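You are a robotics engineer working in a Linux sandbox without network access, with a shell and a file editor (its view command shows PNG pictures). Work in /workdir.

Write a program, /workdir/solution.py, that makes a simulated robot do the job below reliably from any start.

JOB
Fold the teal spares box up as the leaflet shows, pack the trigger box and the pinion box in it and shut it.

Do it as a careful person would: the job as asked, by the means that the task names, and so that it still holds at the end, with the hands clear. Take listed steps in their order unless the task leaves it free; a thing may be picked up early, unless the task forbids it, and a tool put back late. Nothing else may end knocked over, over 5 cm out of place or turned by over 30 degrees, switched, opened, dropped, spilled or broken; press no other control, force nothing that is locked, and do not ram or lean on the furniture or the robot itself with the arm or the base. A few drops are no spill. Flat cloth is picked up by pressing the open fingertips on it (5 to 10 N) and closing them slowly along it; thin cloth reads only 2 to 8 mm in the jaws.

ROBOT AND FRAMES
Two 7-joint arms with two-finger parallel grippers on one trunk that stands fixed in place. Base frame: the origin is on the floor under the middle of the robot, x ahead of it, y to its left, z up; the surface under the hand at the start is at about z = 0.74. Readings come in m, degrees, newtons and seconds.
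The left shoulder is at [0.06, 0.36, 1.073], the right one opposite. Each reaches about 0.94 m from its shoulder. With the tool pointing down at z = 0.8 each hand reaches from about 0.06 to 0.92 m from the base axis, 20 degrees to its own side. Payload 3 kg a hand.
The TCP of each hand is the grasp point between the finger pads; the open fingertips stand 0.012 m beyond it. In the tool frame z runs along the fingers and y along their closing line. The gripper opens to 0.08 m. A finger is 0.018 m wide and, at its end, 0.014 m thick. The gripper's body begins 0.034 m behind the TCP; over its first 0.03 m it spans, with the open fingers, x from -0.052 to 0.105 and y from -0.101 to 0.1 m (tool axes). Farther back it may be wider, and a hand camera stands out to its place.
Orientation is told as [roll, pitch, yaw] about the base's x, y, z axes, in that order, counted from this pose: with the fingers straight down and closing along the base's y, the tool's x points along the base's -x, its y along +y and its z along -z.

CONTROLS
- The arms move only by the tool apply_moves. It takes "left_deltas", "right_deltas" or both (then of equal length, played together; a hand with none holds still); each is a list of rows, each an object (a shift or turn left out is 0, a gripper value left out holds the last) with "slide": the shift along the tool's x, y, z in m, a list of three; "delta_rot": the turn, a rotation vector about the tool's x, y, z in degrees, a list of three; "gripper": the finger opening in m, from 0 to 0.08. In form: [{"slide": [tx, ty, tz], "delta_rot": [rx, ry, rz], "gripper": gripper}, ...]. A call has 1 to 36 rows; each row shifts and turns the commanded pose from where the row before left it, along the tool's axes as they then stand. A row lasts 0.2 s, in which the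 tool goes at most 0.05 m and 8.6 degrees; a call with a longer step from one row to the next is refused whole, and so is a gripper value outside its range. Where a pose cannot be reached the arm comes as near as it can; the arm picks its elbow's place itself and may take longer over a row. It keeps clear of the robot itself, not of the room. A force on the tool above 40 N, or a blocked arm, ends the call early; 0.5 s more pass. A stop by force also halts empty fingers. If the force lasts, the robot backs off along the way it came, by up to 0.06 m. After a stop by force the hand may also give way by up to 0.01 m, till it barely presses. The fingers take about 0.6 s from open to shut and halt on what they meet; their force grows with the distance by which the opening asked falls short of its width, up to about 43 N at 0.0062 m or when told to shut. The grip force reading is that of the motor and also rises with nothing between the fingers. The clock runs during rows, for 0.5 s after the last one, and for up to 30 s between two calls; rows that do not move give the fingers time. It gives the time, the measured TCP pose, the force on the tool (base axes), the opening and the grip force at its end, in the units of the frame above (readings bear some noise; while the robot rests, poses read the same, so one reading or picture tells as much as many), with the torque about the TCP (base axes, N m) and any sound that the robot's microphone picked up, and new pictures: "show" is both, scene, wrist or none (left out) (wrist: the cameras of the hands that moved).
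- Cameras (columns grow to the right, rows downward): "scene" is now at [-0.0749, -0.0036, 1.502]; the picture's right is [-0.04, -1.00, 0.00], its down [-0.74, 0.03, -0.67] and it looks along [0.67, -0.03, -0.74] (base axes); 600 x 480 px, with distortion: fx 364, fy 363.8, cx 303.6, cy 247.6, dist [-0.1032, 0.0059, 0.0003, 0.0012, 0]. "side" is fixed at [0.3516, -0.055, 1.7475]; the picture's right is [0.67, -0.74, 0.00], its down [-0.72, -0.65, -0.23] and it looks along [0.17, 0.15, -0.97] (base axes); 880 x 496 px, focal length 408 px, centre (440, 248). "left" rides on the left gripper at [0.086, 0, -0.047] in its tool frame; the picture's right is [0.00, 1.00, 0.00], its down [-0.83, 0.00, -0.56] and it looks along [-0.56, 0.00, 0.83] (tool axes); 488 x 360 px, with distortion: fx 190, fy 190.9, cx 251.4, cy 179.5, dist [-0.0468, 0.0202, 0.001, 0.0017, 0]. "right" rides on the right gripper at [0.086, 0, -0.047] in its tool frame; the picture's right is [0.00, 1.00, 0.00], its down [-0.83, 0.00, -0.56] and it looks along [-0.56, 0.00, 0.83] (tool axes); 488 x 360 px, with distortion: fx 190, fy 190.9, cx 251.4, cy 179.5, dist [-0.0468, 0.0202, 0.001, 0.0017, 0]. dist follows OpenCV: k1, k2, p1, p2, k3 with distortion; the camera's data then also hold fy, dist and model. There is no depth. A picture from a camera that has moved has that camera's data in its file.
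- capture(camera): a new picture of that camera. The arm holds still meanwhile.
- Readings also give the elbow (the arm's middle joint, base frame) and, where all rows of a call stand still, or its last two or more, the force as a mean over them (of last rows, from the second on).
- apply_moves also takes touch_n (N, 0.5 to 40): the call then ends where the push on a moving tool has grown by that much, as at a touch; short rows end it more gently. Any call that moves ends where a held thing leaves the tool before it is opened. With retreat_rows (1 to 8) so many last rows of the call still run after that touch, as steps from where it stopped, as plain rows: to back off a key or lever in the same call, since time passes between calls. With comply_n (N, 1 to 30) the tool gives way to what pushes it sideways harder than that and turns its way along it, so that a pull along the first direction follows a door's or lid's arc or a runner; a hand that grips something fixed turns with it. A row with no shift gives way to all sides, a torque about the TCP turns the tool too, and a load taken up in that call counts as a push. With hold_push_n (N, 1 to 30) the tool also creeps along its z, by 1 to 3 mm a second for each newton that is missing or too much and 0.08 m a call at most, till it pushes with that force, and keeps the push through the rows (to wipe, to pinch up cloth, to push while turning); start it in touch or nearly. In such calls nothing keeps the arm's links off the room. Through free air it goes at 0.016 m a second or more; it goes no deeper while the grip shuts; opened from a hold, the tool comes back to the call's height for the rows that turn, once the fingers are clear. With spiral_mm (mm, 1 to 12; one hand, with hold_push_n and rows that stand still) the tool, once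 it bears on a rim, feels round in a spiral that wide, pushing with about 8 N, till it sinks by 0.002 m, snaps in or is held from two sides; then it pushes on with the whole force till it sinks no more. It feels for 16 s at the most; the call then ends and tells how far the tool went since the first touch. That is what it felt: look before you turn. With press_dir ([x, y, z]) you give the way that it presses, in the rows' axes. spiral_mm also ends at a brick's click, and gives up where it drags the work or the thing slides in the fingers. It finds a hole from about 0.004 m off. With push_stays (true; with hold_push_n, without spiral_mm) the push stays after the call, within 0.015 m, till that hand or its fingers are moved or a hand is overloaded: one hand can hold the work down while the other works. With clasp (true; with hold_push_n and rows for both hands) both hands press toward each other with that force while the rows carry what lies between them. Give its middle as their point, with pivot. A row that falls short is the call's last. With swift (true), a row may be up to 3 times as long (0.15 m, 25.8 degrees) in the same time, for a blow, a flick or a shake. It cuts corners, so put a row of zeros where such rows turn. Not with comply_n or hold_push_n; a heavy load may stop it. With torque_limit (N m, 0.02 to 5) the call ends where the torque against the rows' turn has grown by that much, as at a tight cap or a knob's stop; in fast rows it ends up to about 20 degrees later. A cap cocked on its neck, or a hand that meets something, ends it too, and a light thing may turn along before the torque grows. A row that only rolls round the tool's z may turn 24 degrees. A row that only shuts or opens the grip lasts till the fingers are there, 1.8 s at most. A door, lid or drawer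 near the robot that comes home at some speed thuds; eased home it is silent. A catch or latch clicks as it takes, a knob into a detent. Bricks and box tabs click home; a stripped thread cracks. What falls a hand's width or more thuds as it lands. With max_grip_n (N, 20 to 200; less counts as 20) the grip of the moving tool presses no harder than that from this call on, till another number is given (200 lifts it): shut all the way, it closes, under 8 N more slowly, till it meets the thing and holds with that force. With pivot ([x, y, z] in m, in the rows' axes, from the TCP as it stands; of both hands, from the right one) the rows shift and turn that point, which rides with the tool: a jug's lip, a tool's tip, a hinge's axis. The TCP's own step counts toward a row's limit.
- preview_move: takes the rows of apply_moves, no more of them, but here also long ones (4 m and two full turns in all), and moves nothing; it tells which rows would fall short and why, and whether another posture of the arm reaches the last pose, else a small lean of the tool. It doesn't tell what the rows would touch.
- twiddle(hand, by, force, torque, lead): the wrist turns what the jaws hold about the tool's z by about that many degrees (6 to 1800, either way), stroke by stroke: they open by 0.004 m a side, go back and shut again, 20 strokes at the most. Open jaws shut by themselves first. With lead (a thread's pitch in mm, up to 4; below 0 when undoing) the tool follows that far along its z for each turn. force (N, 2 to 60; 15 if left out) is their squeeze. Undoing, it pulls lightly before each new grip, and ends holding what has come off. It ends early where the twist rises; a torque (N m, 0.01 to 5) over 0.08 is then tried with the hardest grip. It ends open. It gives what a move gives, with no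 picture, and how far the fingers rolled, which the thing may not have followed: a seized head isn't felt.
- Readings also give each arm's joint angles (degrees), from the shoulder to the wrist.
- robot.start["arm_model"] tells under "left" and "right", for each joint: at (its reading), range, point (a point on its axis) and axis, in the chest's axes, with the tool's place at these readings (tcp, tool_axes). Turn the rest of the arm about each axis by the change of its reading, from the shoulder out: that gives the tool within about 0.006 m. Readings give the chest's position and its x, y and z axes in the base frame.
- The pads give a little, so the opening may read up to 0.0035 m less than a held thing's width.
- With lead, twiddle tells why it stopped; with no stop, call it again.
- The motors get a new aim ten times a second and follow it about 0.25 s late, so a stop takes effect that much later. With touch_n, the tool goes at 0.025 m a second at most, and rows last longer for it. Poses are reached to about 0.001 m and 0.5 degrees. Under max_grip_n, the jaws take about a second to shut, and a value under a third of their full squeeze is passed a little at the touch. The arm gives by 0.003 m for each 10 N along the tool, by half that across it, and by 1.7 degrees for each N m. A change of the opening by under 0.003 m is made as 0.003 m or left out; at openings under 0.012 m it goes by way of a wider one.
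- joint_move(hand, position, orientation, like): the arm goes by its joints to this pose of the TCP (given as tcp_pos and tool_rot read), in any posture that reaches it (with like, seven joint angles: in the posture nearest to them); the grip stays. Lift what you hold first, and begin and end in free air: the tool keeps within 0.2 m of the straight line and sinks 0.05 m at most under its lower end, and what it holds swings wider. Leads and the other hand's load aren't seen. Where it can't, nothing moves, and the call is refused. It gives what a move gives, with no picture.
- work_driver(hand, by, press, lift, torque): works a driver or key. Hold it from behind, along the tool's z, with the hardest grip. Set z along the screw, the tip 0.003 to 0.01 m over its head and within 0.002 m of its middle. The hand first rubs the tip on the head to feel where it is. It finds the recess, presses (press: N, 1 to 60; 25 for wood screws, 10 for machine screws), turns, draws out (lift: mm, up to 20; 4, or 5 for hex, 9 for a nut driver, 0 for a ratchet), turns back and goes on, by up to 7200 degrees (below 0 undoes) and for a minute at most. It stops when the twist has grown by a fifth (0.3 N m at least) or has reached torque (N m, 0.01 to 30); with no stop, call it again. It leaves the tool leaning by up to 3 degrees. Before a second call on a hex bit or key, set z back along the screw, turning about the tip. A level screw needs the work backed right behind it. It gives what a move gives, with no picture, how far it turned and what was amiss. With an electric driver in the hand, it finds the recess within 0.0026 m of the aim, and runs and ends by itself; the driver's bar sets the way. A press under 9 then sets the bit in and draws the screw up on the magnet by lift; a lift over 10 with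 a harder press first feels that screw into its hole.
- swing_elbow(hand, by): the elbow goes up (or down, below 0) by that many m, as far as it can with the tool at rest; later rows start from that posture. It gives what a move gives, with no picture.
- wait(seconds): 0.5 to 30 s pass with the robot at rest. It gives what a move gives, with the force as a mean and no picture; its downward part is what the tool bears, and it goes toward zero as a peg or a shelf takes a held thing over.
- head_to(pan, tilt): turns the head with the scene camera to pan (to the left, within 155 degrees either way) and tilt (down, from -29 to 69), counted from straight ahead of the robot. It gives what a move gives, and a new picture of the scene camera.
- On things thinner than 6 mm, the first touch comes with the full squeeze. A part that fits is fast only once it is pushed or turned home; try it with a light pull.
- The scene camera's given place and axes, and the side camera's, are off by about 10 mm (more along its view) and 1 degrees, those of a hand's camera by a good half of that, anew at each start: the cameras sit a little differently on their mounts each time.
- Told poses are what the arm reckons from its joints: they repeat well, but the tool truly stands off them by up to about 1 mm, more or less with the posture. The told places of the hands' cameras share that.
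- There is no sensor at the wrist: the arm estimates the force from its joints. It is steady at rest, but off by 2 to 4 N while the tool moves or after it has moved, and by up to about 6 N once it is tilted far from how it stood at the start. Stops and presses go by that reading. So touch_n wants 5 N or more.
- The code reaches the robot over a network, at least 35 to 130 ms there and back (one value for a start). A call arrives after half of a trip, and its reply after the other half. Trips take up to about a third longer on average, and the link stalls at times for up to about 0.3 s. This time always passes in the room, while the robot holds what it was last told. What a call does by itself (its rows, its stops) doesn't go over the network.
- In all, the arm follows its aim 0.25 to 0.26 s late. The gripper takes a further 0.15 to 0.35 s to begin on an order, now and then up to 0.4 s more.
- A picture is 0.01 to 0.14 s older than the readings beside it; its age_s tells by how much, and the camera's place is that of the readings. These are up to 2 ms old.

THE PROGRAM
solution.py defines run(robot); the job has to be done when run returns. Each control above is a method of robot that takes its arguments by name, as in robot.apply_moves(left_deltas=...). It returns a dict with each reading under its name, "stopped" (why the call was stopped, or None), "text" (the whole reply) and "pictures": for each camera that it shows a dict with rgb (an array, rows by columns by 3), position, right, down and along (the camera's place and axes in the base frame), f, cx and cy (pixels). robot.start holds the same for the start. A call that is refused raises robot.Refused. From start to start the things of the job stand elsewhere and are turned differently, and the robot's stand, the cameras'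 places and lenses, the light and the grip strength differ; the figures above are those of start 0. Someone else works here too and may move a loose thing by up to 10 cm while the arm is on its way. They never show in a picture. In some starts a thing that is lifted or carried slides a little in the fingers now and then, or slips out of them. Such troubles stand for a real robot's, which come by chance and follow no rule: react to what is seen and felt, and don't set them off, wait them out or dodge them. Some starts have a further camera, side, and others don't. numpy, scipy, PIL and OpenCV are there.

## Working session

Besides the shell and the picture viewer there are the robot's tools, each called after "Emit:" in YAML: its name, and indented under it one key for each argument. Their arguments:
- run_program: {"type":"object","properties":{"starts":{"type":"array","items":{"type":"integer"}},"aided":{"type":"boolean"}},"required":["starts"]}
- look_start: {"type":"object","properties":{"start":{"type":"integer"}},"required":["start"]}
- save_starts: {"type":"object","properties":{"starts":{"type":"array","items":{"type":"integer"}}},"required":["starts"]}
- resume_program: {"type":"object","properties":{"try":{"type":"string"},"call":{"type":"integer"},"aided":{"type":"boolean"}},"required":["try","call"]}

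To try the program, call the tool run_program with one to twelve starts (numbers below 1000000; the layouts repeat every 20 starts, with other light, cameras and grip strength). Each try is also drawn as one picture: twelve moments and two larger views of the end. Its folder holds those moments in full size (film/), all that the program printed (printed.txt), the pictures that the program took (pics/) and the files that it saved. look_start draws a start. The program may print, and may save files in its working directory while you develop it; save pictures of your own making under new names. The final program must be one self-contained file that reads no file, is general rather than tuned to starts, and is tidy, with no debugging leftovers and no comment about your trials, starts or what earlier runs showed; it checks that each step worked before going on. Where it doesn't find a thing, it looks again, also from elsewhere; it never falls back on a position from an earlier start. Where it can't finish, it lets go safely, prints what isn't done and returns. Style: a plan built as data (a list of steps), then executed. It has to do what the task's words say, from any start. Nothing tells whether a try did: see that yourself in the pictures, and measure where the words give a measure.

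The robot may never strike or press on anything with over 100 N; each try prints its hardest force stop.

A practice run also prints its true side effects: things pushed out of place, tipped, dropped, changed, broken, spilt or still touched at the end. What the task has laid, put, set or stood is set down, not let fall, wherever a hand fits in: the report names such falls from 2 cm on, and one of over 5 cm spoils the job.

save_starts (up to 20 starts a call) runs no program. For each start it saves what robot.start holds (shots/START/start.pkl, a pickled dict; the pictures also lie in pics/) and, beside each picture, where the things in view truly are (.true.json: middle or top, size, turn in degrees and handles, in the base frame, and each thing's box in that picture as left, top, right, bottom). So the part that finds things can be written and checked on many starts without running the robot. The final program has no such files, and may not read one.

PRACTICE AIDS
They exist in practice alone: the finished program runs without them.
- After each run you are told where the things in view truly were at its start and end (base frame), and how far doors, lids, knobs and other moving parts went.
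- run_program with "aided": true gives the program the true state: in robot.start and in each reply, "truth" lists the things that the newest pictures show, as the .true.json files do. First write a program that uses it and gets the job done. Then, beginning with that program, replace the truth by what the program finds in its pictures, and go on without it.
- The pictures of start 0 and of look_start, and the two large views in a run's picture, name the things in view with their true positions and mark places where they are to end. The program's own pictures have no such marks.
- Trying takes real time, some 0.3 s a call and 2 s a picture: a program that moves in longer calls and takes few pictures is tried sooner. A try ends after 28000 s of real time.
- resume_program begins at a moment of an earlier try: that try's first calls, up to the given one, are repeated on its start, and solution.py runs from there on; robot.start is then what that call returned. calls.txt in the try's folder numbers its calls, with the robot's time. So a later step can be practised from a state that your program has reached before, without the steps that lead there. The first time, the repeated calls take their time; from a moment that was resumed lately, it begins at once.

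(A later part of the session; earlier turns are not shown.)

```bash
cd /workdir && ls && ls src dev && wc -l src/* && cat src/a_head.py src/b_arms.py
```

```text
dev
geom.py
pics
runs
shots
solution.py
src
start0
truthsum.py
viz.py
dev:
crop.py
e1.py
e10.py
e11.py
e12.py
e13.py
e14.py
e15.py
e16.py
e17.py
e2.py
e3.py
e4.py
e5.py
e6.py
e7.py
e8.py
e9.py
fold.py
last.sh
lay2.py
lib.py
lib1.py
load.py
mk.py
mk.sh
shim.py
t1.py
t2.py

src:
a_head.py
b_arms.py
c_model.py
d_eyes.py
e_job.py
f_plan.py
   52 src/a_head.py
  175 src/b_arms.py
  109 src/c_model.py
  318 src/d_eyes.py
  478 src/e_job.py
   73 src/f_plan.py
 1205 total
"""Fold the teal spares box as its leaflet shows, pack the two part boxes in it and shut it.

Lengths are in mm and angles in degrees. The hands are steered by their fingertips in the box frame: its
origin is on the bench under the middle of the box's base, y runs toward the lid (the robot's left), x runs
away from the robot and z is up. Card springs back, so every crease is bent too far and held for a while.
"""
from collections import namedtuple

import cv2
import numpy as np
from scipy.optimize import least_squares, minimize
from scipy.spatial.transform import Rotation

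X, Y, Z = np.eye(3)
LEFT, RIGHT = HANDS = ('left', 'right')


class Trouble(Exception):
    """Something did not go as planned."""


def vec(*values):
    return np.array(values, float)


def sin(angle):
    return np.sin(np.radians(angle))


def cos(angle):
    return np.cos(np.radians(angle))


def turn(axis, angle=1.0):
    return Rotation.from_rotvec(np.asarray(axis, float) * angle, degrees=True).as_matrix()


def wrap(angle, period=360):
    return (angle + period / 2) % period - period / 2


def placed(points, spot):
    """Points of a thing that stands at spot = (x, y, yaw), in the frame that the spot is given in."""
    return np.asarray(points, float) @ turn(Z, spot[2]).T + vec(spot[0], spot[1], 0)


def relative(spot, frame):
    """A spot (x, y, yaw) as seen from another one."""
    x, y, _ = turn(Z, -frame[2]) @ vec(spot[0] - frame[0], spot[1] - frame[1], 0)
    return vec(x, y, wrap(spot[2] - frame[2]))


# ---------------------------------------------------------------- moving the hands

TIP = 12          # how far the fingertips stand beyond the TCP
HALF_FINGER = 9   # half the width of a finger
THICK_FINGER = 14
FINGERS_DOWN = np.diag([-1.0, 1.0, -1.0])

Pose = namedtuple('Pose', 'at rot gap', defaults=(None, None, None))
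STILL = Pose()


def tool(camera, lean=0, toward=None):
    """Fingers down with the hand camera on the given side; the wrist leans to that side, or to another."""
    upright = np.stack([camera, np.cross(-Z, camera), -Z], axis=1)
    return turn(np.cross(Z, camera if toward is None else toward), lean) @ upright


def arm_chain(model, joints):
    """TCP, tool axes and joint places of an arm, in the chest's frame (m)."""
    rot, shift, places = np.eye(3), np.zeros(3), []
    for axis, point, change in zip(model['axis'], model['point'], np.asarray(joints) - model['at']):
        places.append(rot @ point + shift)
        joint = turn(axis, change)
        shift, rot = shift + rot @ (point - joint @ point), rot @ joint
    return rot @ model['tcp'] + shift, rot @ np.transpose(model['tool_axes']), places


def elbow_swing(places):
    """How far the elbow is swung outward from straight above the line from shoulder to wrist."""
    line = (places[4] - places[0]) / np.linalg.norm(places[4] - places[0])
    out, up = np.cross(Z, line) * np.sign(places[0][1]), Z - line * line[2]
    elbow = places[3] - places[0]
    return np.degrees(np.arctan2(elbow @ out, elbow @ up))


def posture(model, tcp, rot, swing):
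    """Joint angles for a pose with the elbow swung out, which lets the two wrists work close together."""
    def misfit(joints):
        at, axes, places = arm_chain(model, joints)
        twist = Rotation.from_matrix(axes @ rot.T).as_rotvec(degrees=True)
        return np.r_[(at - tcp) * 1000, twist * 3, (elbow_swing(places) - swing) * 0.3]

    low, high = np.array(model['range'], float).T
    low[1] = 0
    fits = [least_squares(misfit, [-20, 55, 65, 115, -65, 55, roll], bounds=(low + 4, high - 4), max_nfev=40)
            for roll in (-130, 40)]
    return min(fits, key=lambda fit: fit.cost + 1e-5 * abs(fit.x[6] + 45)).x


class Arms:
    """Turns fingertip poses in a frame on the bench into the robot's calls."""

    def __init__(self, robot):
        self.robot, self.state = robot, robot.start
        self.bench = 740.0
        self.clicks = 0
        self.frame = vec(0, 0, 0)
        self.aim = {hand: self.measured(hand) for hand in HANDS}

    def to_base(self, at, rot):
        return placed(at, self.frame) + Z * self.bench, turn(Z, self.frame[2]) @ rot

    def from_base(self, at, rot):
        back = turn(Z, -self.frame[2])
        return Pose(back @ (at - vec(self.frame[0], self.frame[1], self.bench)), back @ rot)

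    def shift_frame(self, by):
        self.frame = vec(*placed(by, self.frame)[:2], self.frame[2])

    def measured(self, hand):
        rot = Rotation.from_euler('xyz', self.state[hand + '_tool_rot'], degrees=True).as_matrix() @ FINGERS_DOWN
        return vec(*self.state[hand + '_tcp_pos']) * 1000 + rot[:, 2] * TIP, rot

    def pose(self, hand):
        return self.from_base(*self.measured(hand))

    def gap(self, hand):
        return self.state[hand + '_opening'] * 1000

    def force(self, hand):
        return turn(Z, -self.frame[2]) @ self.state[hand + '_wrist_force']

    def take_as_aim(self, hand):
        self.aim[hand] = self.measured(hand)

    def rows(self, hand, poses, step):
        """Rows that lead through the poses, each with the aim that it leaves behind."""
        at, rot = self.from_base(*self.aim[hand])[:2]
        rows = []
        for pose in poses:
            goal = at if pose.at is None else vec(*pose.at)
            twist = Rotation.from_matrix(rot.T @ (rot if pose.rot is None else pose.rot)).as_rotvec(degrees=True)
            angle = np.linalg.norm(twist)
            count = int(np.ceil(max((np.linalg.norm(goal - at) + TIP * np.radians(angle)) / step, angle / 8, 1)))
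            shift = (goal - at) / count
            for _ in range(count):
                new_rot = rot @ turn(twist / count)
                slide = rot.T @ (shift - TIP * (new_rot[:, 2] - rot[:, 2])) / 1000
                row = {'slide': slide.tolist(), 'delta_rot': (twist / count).tolist()}
                if pose.gap is not None:
                    row['gripper'] = float(np.clip(pose.gap, 0, 80)) / 1000
                at, rot = at + shift, new_rot
                rows.append((row, self.to_base(at, rot)))
        return rows

    def play(self, paths, step=45, **options):
        """Moves the hands along their paths together. Returns 'touch' or 'slip' where one ended the move."""
        rows = {hand: self.rows(hand, poses, step) for hand, poses in paths.items()}
        length = max(map(len, rows.values()))
        for hand_rows in rows.values():
            hand_rows += [({'slide': [0, 0, 0]}, hand_rows[-1][1])] * (length - len(hand_rows))
        for first in range(0, length, 36):
            part = {hand: hand_rows[first:first + 36] for hand, hand_rows in rows.items()}
            deltas = {hand + '_deltas': [row for row, _ in part[hand]] for hand in part}
            self.state = self.robot.apply_moves(**deltas, **options)
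            self.clicks += self.state['text'].count('click')
            stop = self.state['stopped']
            short = any(words in self.state['text'] for words in ('out of reach', 'would meet'))
            for hand in part:
                self.aim[hand] = part[hand][-1][1]
                astray = np.linalg.norm(self.aim[hand][0] - self.measured(hand)[0]) > 2.5
                if stop or short or 'hold_push_n' in options or astray and np.linalg.norm(self.force(hand)) < 6:
                    self.take_as_aim(hand)
            if stop and 'changed by as much' in stop:
                return 'touch'
            if stop and 'left the tool' in stop:
                return 'slip'
            if stop or short:
                raise Trouble(stop or 'an arm fell short of its pose')
        return None

    def go(self, hand, *poses, **options):
        return self.play({hand: poses}, **options)

    def travel(self, hand, at, rot, swing=50):
        """Goes through free air by the joints, so that the elbow ends where it is wanted."""
        at, rot = self.to_base(at, rot)
        tcp = (at - rot[:, 2] * TIP) / 1000
        like = posture(self.robot.start['arm_model'][hand], tcp - self.state['chest position'], rot, swing)
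        angles = Rotation.from_matrix(rot @ FINGERS_DOWN).as_euler('xyz', degrees=True)
        self.state = self.robot.joint_move(hand=hand, position=tcp.tolist(), orientation=angles.tolist(),
                                           like=like.tolist())
        self.aim[hand] = at, rot
        if self.state['stopped']:
            self.take_as_aim(hand)
            raise Trouble(self.state['stopped'])

    def wait(self, seconds):
        self.state = self.robot.wait(seconds=seconds)

    def touch(self, hand, *points, force=6, step=2):
        """Feels its way through the points; returns where it met something."""
        if self.go(hand, *map(Pose, points), touch_n=force, step=step) != 'touch':
            raise Trouble('a hand met nothing where it should have')
        return self.pose(hand).at

    def push(self, hand, force, way=-Z, rows=3, **options):
        along = self.pose(hand).rot.T @ way / np.linalg.norm(way)
        self.go(hand, *[STILL] * rows, hold_push_n=force, press_dir=along.tolist(), **options)

    def hold(self, hand, at, force, way=-Z):
        """Presses the card down at a point and keeps it so."""
        self.go(hand, Pose(at + Z * 10))
        self.touch(hand, at - Z * 8)
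        self.push(hand, force, way, push_stays=True)

    def rise(self, hand, height=110):
        """Goes straight up. A hand that was pressing ends too low, so it measures and goes on."""
        for _ in range(2):
            self.take_as_aim(hand)
            x, y, z = self.pose(hand).at
            if z < height - 2:
                self.go(hand, Pose((x, y, height)))
```

```bash
cd /workdir && cat src/c_model.py src/d_eyes.py
```

```text
# ---------------------------------------------------------------- the things of the job

CARD = 3.0
WALL_HEIGHT = 48.0

Panel = namedtuple('Panel', 'parent hinge out length outline')


def panel(parent, out, hinge, outline):
    """A panel whose crease lies `hinge` along `out`; its outline is given as (depth, across) on the flat blank."""
    across = Y if out[0] else X
    points = np.array([out * (hinge + depth) + across * side + Z * CARD / 2 for depth, side in outline])
    if np.cross(points, np.roll(points, -1, axis=0))[:, 2].sum() < 0:
        points = points[::-1]
    return Panel(parent, out * hinge, out, max(depth for depth, _ in outline), points)


def mirrored(half):
    return half + [(depth, -side) for depth, side in half[::-1]]


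def blank():
    panels = {
        'base': panel(None, Y, -81.5, mirrored([(0, 91.5), (163, 91.5)])),
        'front wall': panel('base', -Y, 81.5, mirrored([(0, 93), (45, 93)])),
        'wall top': panel('front wall', -Y, 126.5, mirrored([(0, 87), (6.5, 87)])),
        'inner wall': panel('wall top', -Y, 133, mirrored([(0, 87), (43, 87)])),
        'back wall': panel('base', Y, 81.5, mirrored([(0, 91.5), (45.5, 91.5)])),
        'lid': panel('back wall', Y, 127, mirrored([(0, 87), (153, 87)])),
        'flap': panel('lid', Y, 280, mirrored([(0, 82), (36, 71)])),
    }
    for name, sign in (('far', 1), ('near', -1)):
        side = f'{name} side'
        panels[side] = panel('base', X * sign, 91.5, mirrored([(0, 78), (45.5, 78)]))
        panels[f'{name} front ear'] = panel(side, -Y, 78, [(depth, sign * x) for depth, x in (
            (0, 94.5), (58, 94.5), (58, 126), (38, 135.5), (0, 135.5))])
        panels[f'{name} back ear'] = panel(side, Y, 78, [(depth, sign * x) for depth, x in (
            (0, 94.5), (52, 94.5), (52, 126), (33, 135.5), (0, 135.5))])
        panels[f'{name} wing'] = panel('lid', X * sign, 87, [
            (0, 133), (9, 135), (20, 145), (30, 160), (37, 173), (37, 262), (0, 275)])
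    return panels


PANELS = blank()
ITEMS = {'trigger box': (75, 45, 28), 'pinion box': (50, 40, 32)}
Item = namedtuple('Item', 'spot size')


def on_chain(angles, reach, proud=0.0):
    """A point `reach` along the back wall, the lid or the flap (by how many angles are given), outside it."""
    at, slope = vec(0, 81.5, CARD / 2), 0
    for angle, length in zip(angles, [45.5, 153][:len(angles) - 1] + [reach]):
        slope += angle
        at = at + length * vec(0, cos(slope), sin(slope))
    return at + (CARD / 2 + proud) * vec(0, sin(slope), -cos(slope))


def cuboid(size):
    return np.array([(x, y, z) for x in (-0.5, 0.5) for y in (-0.5, 0.5) for z in (0, 1)]) * size


def panel_frames(spot, angles):
    """For each panel, the rotation and shift that take it from the flat blank to its place on the bench."""
    frames = {None: (turn(Z, spot[2]), vec(spot[0], spot[1], 0))}
    for name, part in PANELS.items():
        rot, shift = frames[part.parent]
        fold, hinge = turn(np.cross(part.out, Z), angles[name]), part.hinge + Z * CARD / 2
        frames[name] = rot @ fold, shift + rot @ (hinge - fold @ hinge)
    return frames


def within(points, outline):
    """Which points lie inside a convex outline that runs anticlockwise."""
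    along = np.roll(outline, -1, axis=0) - outline
    offset = points[:, None] - outline
    return (along[:, 0] * offset[..., 1] - along[:, 1] * offset[..., 0] >= 0).all(axis=1)


def edge_samples(part, spacing=7):
    """Points on a panel's outline, their outward normals, and which of them are cut edge and not crease."""
    points, normals = [], []
    for a, b in zip(part.outline, np.roll(part.outline, -1, axis=0)):
        length = np.linalg.norm(b - a)
        for share in np.linspace(3.5 / length, 1 - 3.5 / length, int(length // spacing)):
            points.append(a + share * (b - a))
            normals.append(np.cross(b - a, Z) / length)
    points, normals = np.array(points), np.array(normals)
    joined = [within(points + 0.5 * normals, other.outline) for other in PANELS.values()]
    return points, normals, ~np.any(joined, axis=0)


EDGES = {name: edge_samples(part) for name, part in PANELS.items()}


def carried_by(names):
    """The panels that move when these creases do."""
    moved = list(names)
    for name, part in PANELS.items():
        if part.parent in moved and name not in moved:
            moved.append(name)
    return moved


def in_the_way(item, place):
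    """Whether an item lies where the blank and the fingers round it need the bench."""
    corners = placed(cuboid(item.size), relative(item.spot, place))
    return bool(np.any((np.abs(corners[:, 0]) < 185) & (corners[:, 1] > -220) & (corners[:, 1] < 350)))


# ---------------------------------------------------------------- seeing

TEAL = 0.2    # least (green - red) / (green + red) of the card
CELL = 4      # of the top view
GRID = np.stack(np.meshgrid(np.arange(100, 1050, CELL), np.arange(-650, 850, CELL), [0], indexing='ij'), -1)[:, :, 0]
MOUNT_SPREAD = {'scene': (12, 12, 20, 1, 1, 1), LEFT: (6, 6, 9, 0.7, 0.7, 0.7), RIGHT: (6, 6, 9, 0.7, 0.7, 0.7)}

BENCH_FACE = 4    # cells of the top view that the bench's front face takes up
HANDIEST = vec(510, 80, 8)

Edges = namedtuple('Edges', 'panel flat pixel normal outer')


def sample(image, pixels):
    pixels = np.asarray(pixels, np.float32)
    return cv2.remap(image, pixels[..., 0], pixels[..., 1], cv2.INTER_LINEAR)


def tealness(rgb):
    return (rgb[..., 1] - rgb[..., 0]) / (rgb[..., 1] + rgb[..., 0] + 12)


def disc(radius):
    return cv2.getStructuringElement(cv2.MORPH_ELLIPSE, (2 * radius + 1, 2 * radius + 1))


class View:
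    """A picture with its camera. Points are in the base frame, in mm, with z counted from the bench."""

    def __init__(self, camera, picture, bench, mounts):
        self.camera, self.mounts = camera, mounts
        self.rgb = np.asarray(picture['rgb'], np.float32)
        self.teal = cv2.GaussianBlur(tealness(self.rgb), (0, 0), 0.6)
        self.told_at = vec(*picture['position']) * 1000 - Z * bench
        self.told_axes = np.array([picture['right'], picture['down'], picture['along']], float).T
        self.focal = vec(picture['f'], picture.get('fy', picture['f']))
        self.centre = vec(picture['cx'], picture['cy'])
        self.distortion = picture.get('dist', (0, 0, 0, 0, 0))

    @property
    def at(self):
        return self.told_at + self.told_axes @ self.mounts[self.camera][:3]

    @property
    def axes(self):
        return self.told_axes @ turn(self.mounts[self.camera][3:])

    def project(self, points):
        seen = (points - self.at) @ self.axes
        x, y = np.moveaxis(np.clip(seen[..., :2] / np.maximum(seen[..., 2:], 1), -1.7, 1.7), -1, 0)
        k1, k2, p1, p2, k3 = self.distortion
        square = x * x + y * y
        gain = 1 + square * (k1 + square * (k2 + square * k3))
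        bent = [x * gain + 2 * p1 * x * y + p2 * (square + 2 * x * x),
                y * gain + 2 * p2 * x * y + p1 * (square + 2 * y * y)]
        return np.stack(bent, axis=-1) * self.focal + self.centre

    def point_at_height(self, pixel, z):
        ray = cv2.undistortPoints(((pixel - self.centre) / self.focal)[None, None], np.eye(3), vec(*self.distortion))
        ray = self.axes @ vec(*ray[0, 0], 1)
        return self.at + ray * (z - self.at[2]) / min(ray[2], -1e-3)

    def patches(self, kind):
        """The pixels of the bench or of an item, by their colour against the wood's nearby, which undoes any cast."""
        red, green, blue = np.moveaxis(np.log(cv2.GaussianBlur(self.rgb, (0, 0), 0.7) + 3), -1, 0)
        colour = np.stack([red - green, blue - green, green], axis=-1)
        brown = (red - green > 0.1) & (green - blue > 0.2) & (green > 3.7)
        if brown.sum() < 200:
            return np.zeros(brown.shape, np.uint8)
        colour -= np.median(colour[brown], axis=0)
        lit = colour[..., 2] > -0.95
        weight = (lit & (np.linalg.norm(colour[..., :2], axis=-1) < 0.2)).astype(np.float32)[..., None]
        colour -= cv2.blur(colour * weight, (61, 61)) / (cv2.blur(weight, (61, 61))[..., None] + 0.03)
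        redder, bluer, lighter = np.moveaxis(colour, -1, 0)
        odd = np.hypot(redder, bluer) > 0.14
        if kind == 'trigger box':
            return cv2.morphologyEx((redder > 0.25).astype(np.uint8), cv2.MORPH_CLOSE, disc(2))
        grey = (redder > -0.65) & (odd & (redder < 0) & (bluer > 0.05) | (lighter < -0.85) & (redder < 0.15))
        return cv2.morphologyEx((lit & ~odd if kind == 'wood' else grey).astype(np.uint8), cv2.MORPH_OPEN, disc(2))

    def shadow(self, points):
        """Where points lie in the top view, as (column, row)."""
        on_bench = self.at + (points - self.at) * (self.at[2] / (self.at[2] - points[:, 2:]))
        return (on_bench - GRID[0, 0])[:, 1::-1] / CELL

    def hidden(self, points, owners, frames):
        """Which points have another panel between them and the camera, and which have one on their ray at all."""
        behind, covered = np.zeros((2, len(points)), bool)
        eye = self.at
        for index, (name, part) in enumerate(PANELS.items()):
            rot, shift = frames[name]
            start, rays = (eye - shift) @ rot, (points - eye) @ rot
            share = (CARD / 2 - start[2]) / (rays[:, 2] + 1e-9)
            hit = within(start + rays * share[:, None], part.outline) & (share > 0) & (owners != index)
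            behind |= hit & (share < 1)
            covered |= hit
        return behind, covered

    def edges(self, frames, names=PANELS):
        """The edges of the panels' visible faces that should show against the bench or by their brown flutes."""
        parts = []
        for name in names:
            (rot, shift), (points, normals, cut) = frames[name], EDGES[name]
            flat = points + Z * CARD / 2 * np.sign((self.at - shift) @ rot[:, 2] - CARD / 2)
            parts.append((np.full(len(flat), list(PANELS).index(name)), flat, flat @ rot.T + shift, normals @ rot.T,
                          np.cross(Z, normals) @ rot.T, cut))
        owners, flat, points, out, along, cut = map(np.concatenate, zip(*parts))
        pixel = self.project(points)
        normal = (self.project(points + along) - pixel)[:, ::-1] * (1, -1)
        normal /= np.linalg.norm(normal, axis=1, keepdims=True) + 1e-9
        normal *= np.sign(((self.project(points + out) - pixel) * normal).sum(axis=1, keepdims=True))
        behind, _ = self.hidden(points, owners, frames)
        _, covered = self.hidden(points + 5 * out, owners, frames)
        flutes = cut & (((self.at - points) * out).sum(axis=1) > 0.3 * np.linalg.norm(self.at - points, axis=1))
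        framed = ((pixel > 6) & (pixel < vec(*self.teal.shape[::-1]) - 7)).all(axis=1)
        keep = framed & ~behind & (flutes | ~covered)
        return Edges(owners[keep], flat[keep], pixel[keep], normal[keep], ~covered[keep])

    def steps(self, edges, reach):
        """How sharply the teal ends at each of several offsets across each edge point."""
        offsets = np.arange(-reach - 1, reach + 1.1, 0.5)
        pixels = edges.pixel[:, None] + offsets[:, None] * edges.normal[:, None]
        along = edges.normal[:, None, ::-1] * (1.5, -1.5)
        lines = [sample(self.teal, pixels + along * side) for side in (-1, 0, 1)]
        drop = np.min([line[:, :-4] - line[:, 4:] for line in lines], axis=0)
        return offsets[2:-2], drop * (lines[1][:, :-4] > TEAL * 0.6)

    def support(self, edges, reach):
        """For each edge point, from 0 to 1, how well the picture shows an edge there."""
        if not len(edges.pixel):
            return np.zeros(0)
        return np.clip((self.steps(edges, reach)[1].max(axis=1) - 0.03) / 0.1, 0, 1)

    def match(self, edges, reach):
        """The edge points that the picture shows within reach (pixels), moved to where it shows them."""
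        if not len(edges.pixel):
            return edges
        offsets, drop = self.steps(edges, reach + 0.5)
        best = 1 + np.argmax((drop * (1 - 0.5 * (offsets / reach) ** 2))[:, 1:-1], axis=1)
        before, peak, after = (drop[np.arange(len(best)), best + k] for k in (-1, 0, 1))
        offset = offsets[best] + 0.25 * np.clip((after - before) / np.maximum(2 * peak - before - after, 1e-6), -2, 2)
        moved = edges._replace(pixel=edges.pixel + offset[:, None] * edges.normal)
        return Edges(*(field[peak > 0.08] for field in moved))


class Eyes:
    """Keeps track of the box and its creases by fitting their edges to the pictures, and finds the items."""

    def __init__(self, robot):
        self.robot = robot
        self.bench = 740.0
        self.mounts = {camera: np.zeros(6) for camera in MOUNT_SPREAD}
        self.box = None
        self.angles = dict.fromkeys(PANELS, 0.0)

    def view(self, camera):
        return View(camera, self.robot.capture(camera=camera)['pictures'][camera], self.bench, self.mounts)

    def agreement(self, views):
        """The share of the box's outline that the pictures confirm, in the better half of them."""
        frames = panel_frames(self.box, self.angles)
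        shares = []
        for view in views:
            edges = view.edges(frames)
            shares.append(view.support(edges, 1)[edges.outer].sum() / max(edges.outer.sum(), 40))
        return np.median(shares)

    def fit(self, views, reaches, creases=(), cameras=()):
        """Adjusts the box's spot, and these creases and cameras' mounts, till the edges lie on the pictures'."""
        expected = np.r_[self.box, [self.angles[name] for name in creases], np.zeros(6 * len(cameras))]
        spread = np.r_[200, 200, 40, [6] * len(creases), [s for camera in cameras for s in MOUNT_SPREAD[camera]]]
        values = np.r_[expected[:3 + len(creases)], [v for camera in cameras for v in self.mounts[camera]]]

        def apply(values):
            self.box = values[:3].copy()
            self.angles.update(zip(creases, values[3:]))
            self.mounts.update(zip(cameras, values[3 + len(creases):].reshape(-1, 6).copy()))
            return panel_frames(self.box, self.angles)

        def misses(values):
            frames = apply(values)
            rots, shifts = (np.array([frames[name][k] for name in PANELS]) for k in (0, 1))
            return np.concatenate([
                ((view.project(np.einsum('nij,nj->ni', rots[e.panel], e.flat) + shifts[e.panel]) - e.pixel)
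                 * e.normal).sum(axis=1) for view, e in zip(views, found)])

        for reach in reaches:
            frames = apply(values)
            found = [view.match(view.edges(frames), reach) for view in views]
            for tolerance in (reach, reach / 2, reach / 4):
                miss = misses(values)
                slopes = np.transpose([(misses(values + nudge) - miss) / 0.01 for nudge in np.eye(len(values)) * 0.01])
                weighted = slopes.T / (1 + (miss / max(tolerance, 0.5)) ** 2)
                values = values - np.linalg.solve(weighted @ slopes + np.diag(spread ** -2.0),
                                                  weighted @ miss + (values - expected) / spread ** 2)
        apply(values)

    def search_box(self):
        """Finds the box anywhere on the bench by its teal outline in the head's picture."""
        view = self.view('scene')
        teal = np.pad(np.sign(sample(view.teal, view.project(GRID)) - TEAL), 100, constant_values=-1)
        guess = vec(500, 100, 0) if self.box is None else self.box
        middle = view.shadow(vec(guess[0], guess[1], 0)[None])[0] - 100
        best = (0, None)
        for yaw in guess[2] + (np.arange(-180, 180, 3) if self.box is None else np.arange(-42, 43, 3)):
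            frames = panel_frames((guess[0], guess[1], yaw), self.angles)
            shape = np.zeros((201, 201), np.float32)
            for name, part in PANELS.items():
                corners = view.shadow(part.outline @ frames[name][0].T + frames[name][1]) - middle
                cv2.fillConvexPoly(shape, np.round(corners).astype(np.int32), 1)
            _, score, _, (column, row) = cv2.minMaxLoc(cv2.matchTemplate(teal, shape / shape.sum(), cv2.TM_CCORR))
            if score > best[0]:
                best = score, vec(*GRID[row, column, :2], yaw)
        if best[0] < 0.4:
            return False
        self.box = best[1]
        self.fit([view], (8, 5, 3, 2))
        return True

    def calibrate(self, views):
        for camera in self.mounts:
            box, own = self.box, [view for view in views if view.camera == camera]
            self.fit(own, (20, 12, 8, 5, 3), cameras=[camera])
            self.box = box
        self.fit(views, (20, 6, 3, 2, 2), cameras=list(self.mounts))
        return min(self.agreement([view]) for view in views) > 0.45

    def scan(self, views, creases):
        """Tries each of these creases over its whole range and keeps the angle that the pictures support best."""
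        def support(name, angle):
            frames = panel_frames(self.box, {**self.angles, name: angle})
            return sum((view.support(view.edges(frames, carried_by([name])), 2) - 0.25).sum() for view in views)

        for name in creases:
            self.angles[name] = max([self.angles[name], *range(-30, 125, 4)], key=lambda angle: support(name, angle))

    def follow_box(self, creases=()):
        """Measures where the box stands and how far these creases are bent; tells whether the result fits."""
        views = [self.view(camera) for camera in self.mounts]
        self.fit(views, (12, 8, 5, 3))
        self.scan(views, creases)
        bent = [name for name in PANELS if self.angles[name] > 1 and name not in ('wall top', 'inner wall')]
        self.fit(views, (5, 3, 2, 2), sorted({*creases, *bent}))
        return self.agreement(views) > 0.5

    def find_item(self, name, camera='scene'):
        """Fits the item's shape, lying on any of its faces, to the patches of its colour."""
        view = self.view(camera)
        mask = view.patches(name)
        length, width, height = ITEMS[name]
        best = (0.72, None)
        for contour in cv2.findContours(mask, cv2.RETR_EXTERNAL, cv2.CHAIN_APPROX_NONE)[0]:
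            patch = (contour + np.array([[0.5, 0], [-0.5, 0], [0, 0.5], [0, -0.5]])).reshape(-1, 2)
            hull = cv2.convexHull(patch.astype(np.float32))
            area, start = cv2.contourArea(hull), view.point_at_height(patch.mean(axis=0), height / 2)

            def overlap(spot, size):
                shape = cv2.convexHull(view.project(placed(cuboid(size), spot)).astype(np.float32))
                common = cv2.intersectConvexConvex(hull, shape)[0]
                return common / (area + cv2.contourArea(shape) - common)

            solid = cv2.contourArea(contour) > 0.5 * area
            within_reach = 200 < start[0] < 900 and abs(start[1]) < 550
            if not solid or not within_reach or overlap((start[0], start[1], 0), ITEMS[name]) < 0.3:
                continue
            for size, doubt in (((length, width, height), 0), ((length, height, width), 0.05),
                                ((width, height, length), 0.05)):
                for yaw in (0, 45, 90, 135):
                    first = vec(start[0], start[1], yaw)
                    fit = minimize(lambda spot: -overlap(spot, size), first, method='Nelder-Mead', options={
                        'initial_simplex': [first, *(first + np.diag([5, 5, 15]))], 'xatol': 0.2, 'fatol': 1e-3})
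                    if -fit.fun - doubt > best[0]:
                        best = -fit.fun - doubt, Item(fit.x, size)
        return best[1]

    def clearance(self, ignored):
        """For each cell of the top view, how far the bench is bare round it, but for the box and these items."""
        items = [self.find_item(name) for name in ignored]
        view = self.view('scene')
        wood = sample(view.patches('wood'), view.project(GRID))
        outlines = cv2.findContours(wood, cv2.RETR_EXTERNAL, cv2.CHAIN_APPROX_SIMPLE)[0]
        outline = np.concatenate([outline for outline in outlines if cv2.contourArea(outline) > 1000])
        bench = cv2.fillConvexPoly(np.zeros_like(wood), cv2.convexHull(outline), 1)
        bench[BENCH_FACE:] &= bench[:-BENCH_FACE].copy()
        frames = panel_frames(self.box, self.angles)
        loose = np.zeros_like(wood)
        for corners in ([part.outline @ frames[name][0].T + frames[name][1] for name, part in PANELS.items()]
                        + [placed(cuboid(item.size), item.spot) for item in items if item]):
            cv2.fillConvexPoly(loose, cv2.convexHull(np.round(view.shadow(corners)).astype(np.int32)), 1)
        bare = bench & cv2.morphologyEx(wood | cv2.dilate(loose, disc(4)), cv2.MORPH_CLOSE, disc(2))
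        return CELL * (cv2.distanceTransform(bare, cv2.DIST_L2, 5) - cv2.distanceTransform(1 - bare, cv2.DIST_L2, 5))

    def choose_work_place(self):
        """The spot nearest to the handiest one where the blank and the fingers round it have bare bench."""
        clearance = self.clearance(ITEMS).astype(np.float32)
        rim = ([(-168, y, 0) for y in range(-130, 241, 20)] + [(188, y, 0) for y in range(-140, 281, 20)]
               + [(x, y, 0) for x in range(-120, 121, 20) for y in (-205, 345)])
        places = np.array([(x, y) for x in range(400, 640, 4) for y in range(20, 160, 10)], float)
        best = (np.inf, None)
        for yaw in range(-20, 26):
            points = placed(rim, (0, 0, yaw))[:, :2] + places[:, None]
            lack = np.maximum(6 - sample(clearance, (points - GRID[0, 0, :2])[..., ::-1] / CELL), 0)
            cost = (lack ** 2).mean(axis=1) + (((places - HANDIEST[:2]) / (40, 25)) ** 2).sum(axis=1)
            cost += ((yaw - HANDIEST[2]) / 10) ** 2
            if cost.min() < best[0]:
                best = cost.min(), vec(*places[cost.argmin()], yaw)
        return best[1]

    def choose_parking(self, name, item, work_place):
        """A spot near the item that is out of the blank's way and leaves room for the fingers."""
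        clearance = self.clearance([name])
        spots = GRID.reshape(-1, 3)
        ahead = np.max([((spots - vec(x, y, 0)) @ turn(Z, yaw))[:, 1] for x, y, yaw in (work_place, self.box)], axis=0)
        cost = (np.linalg.norm(spots[:, :2] - item.spot[:2], axis=1) + 10 * np.maximum(65 - clearance.ravel(), 0)
                + 10 * np.maximum(ahead + 275, 0) + 10 * np.maximum(np.abs(spots[:, 0] - 550) - 170, 0))
        return vec(*spots[cost.argmin(), :2], work_place[2])
```

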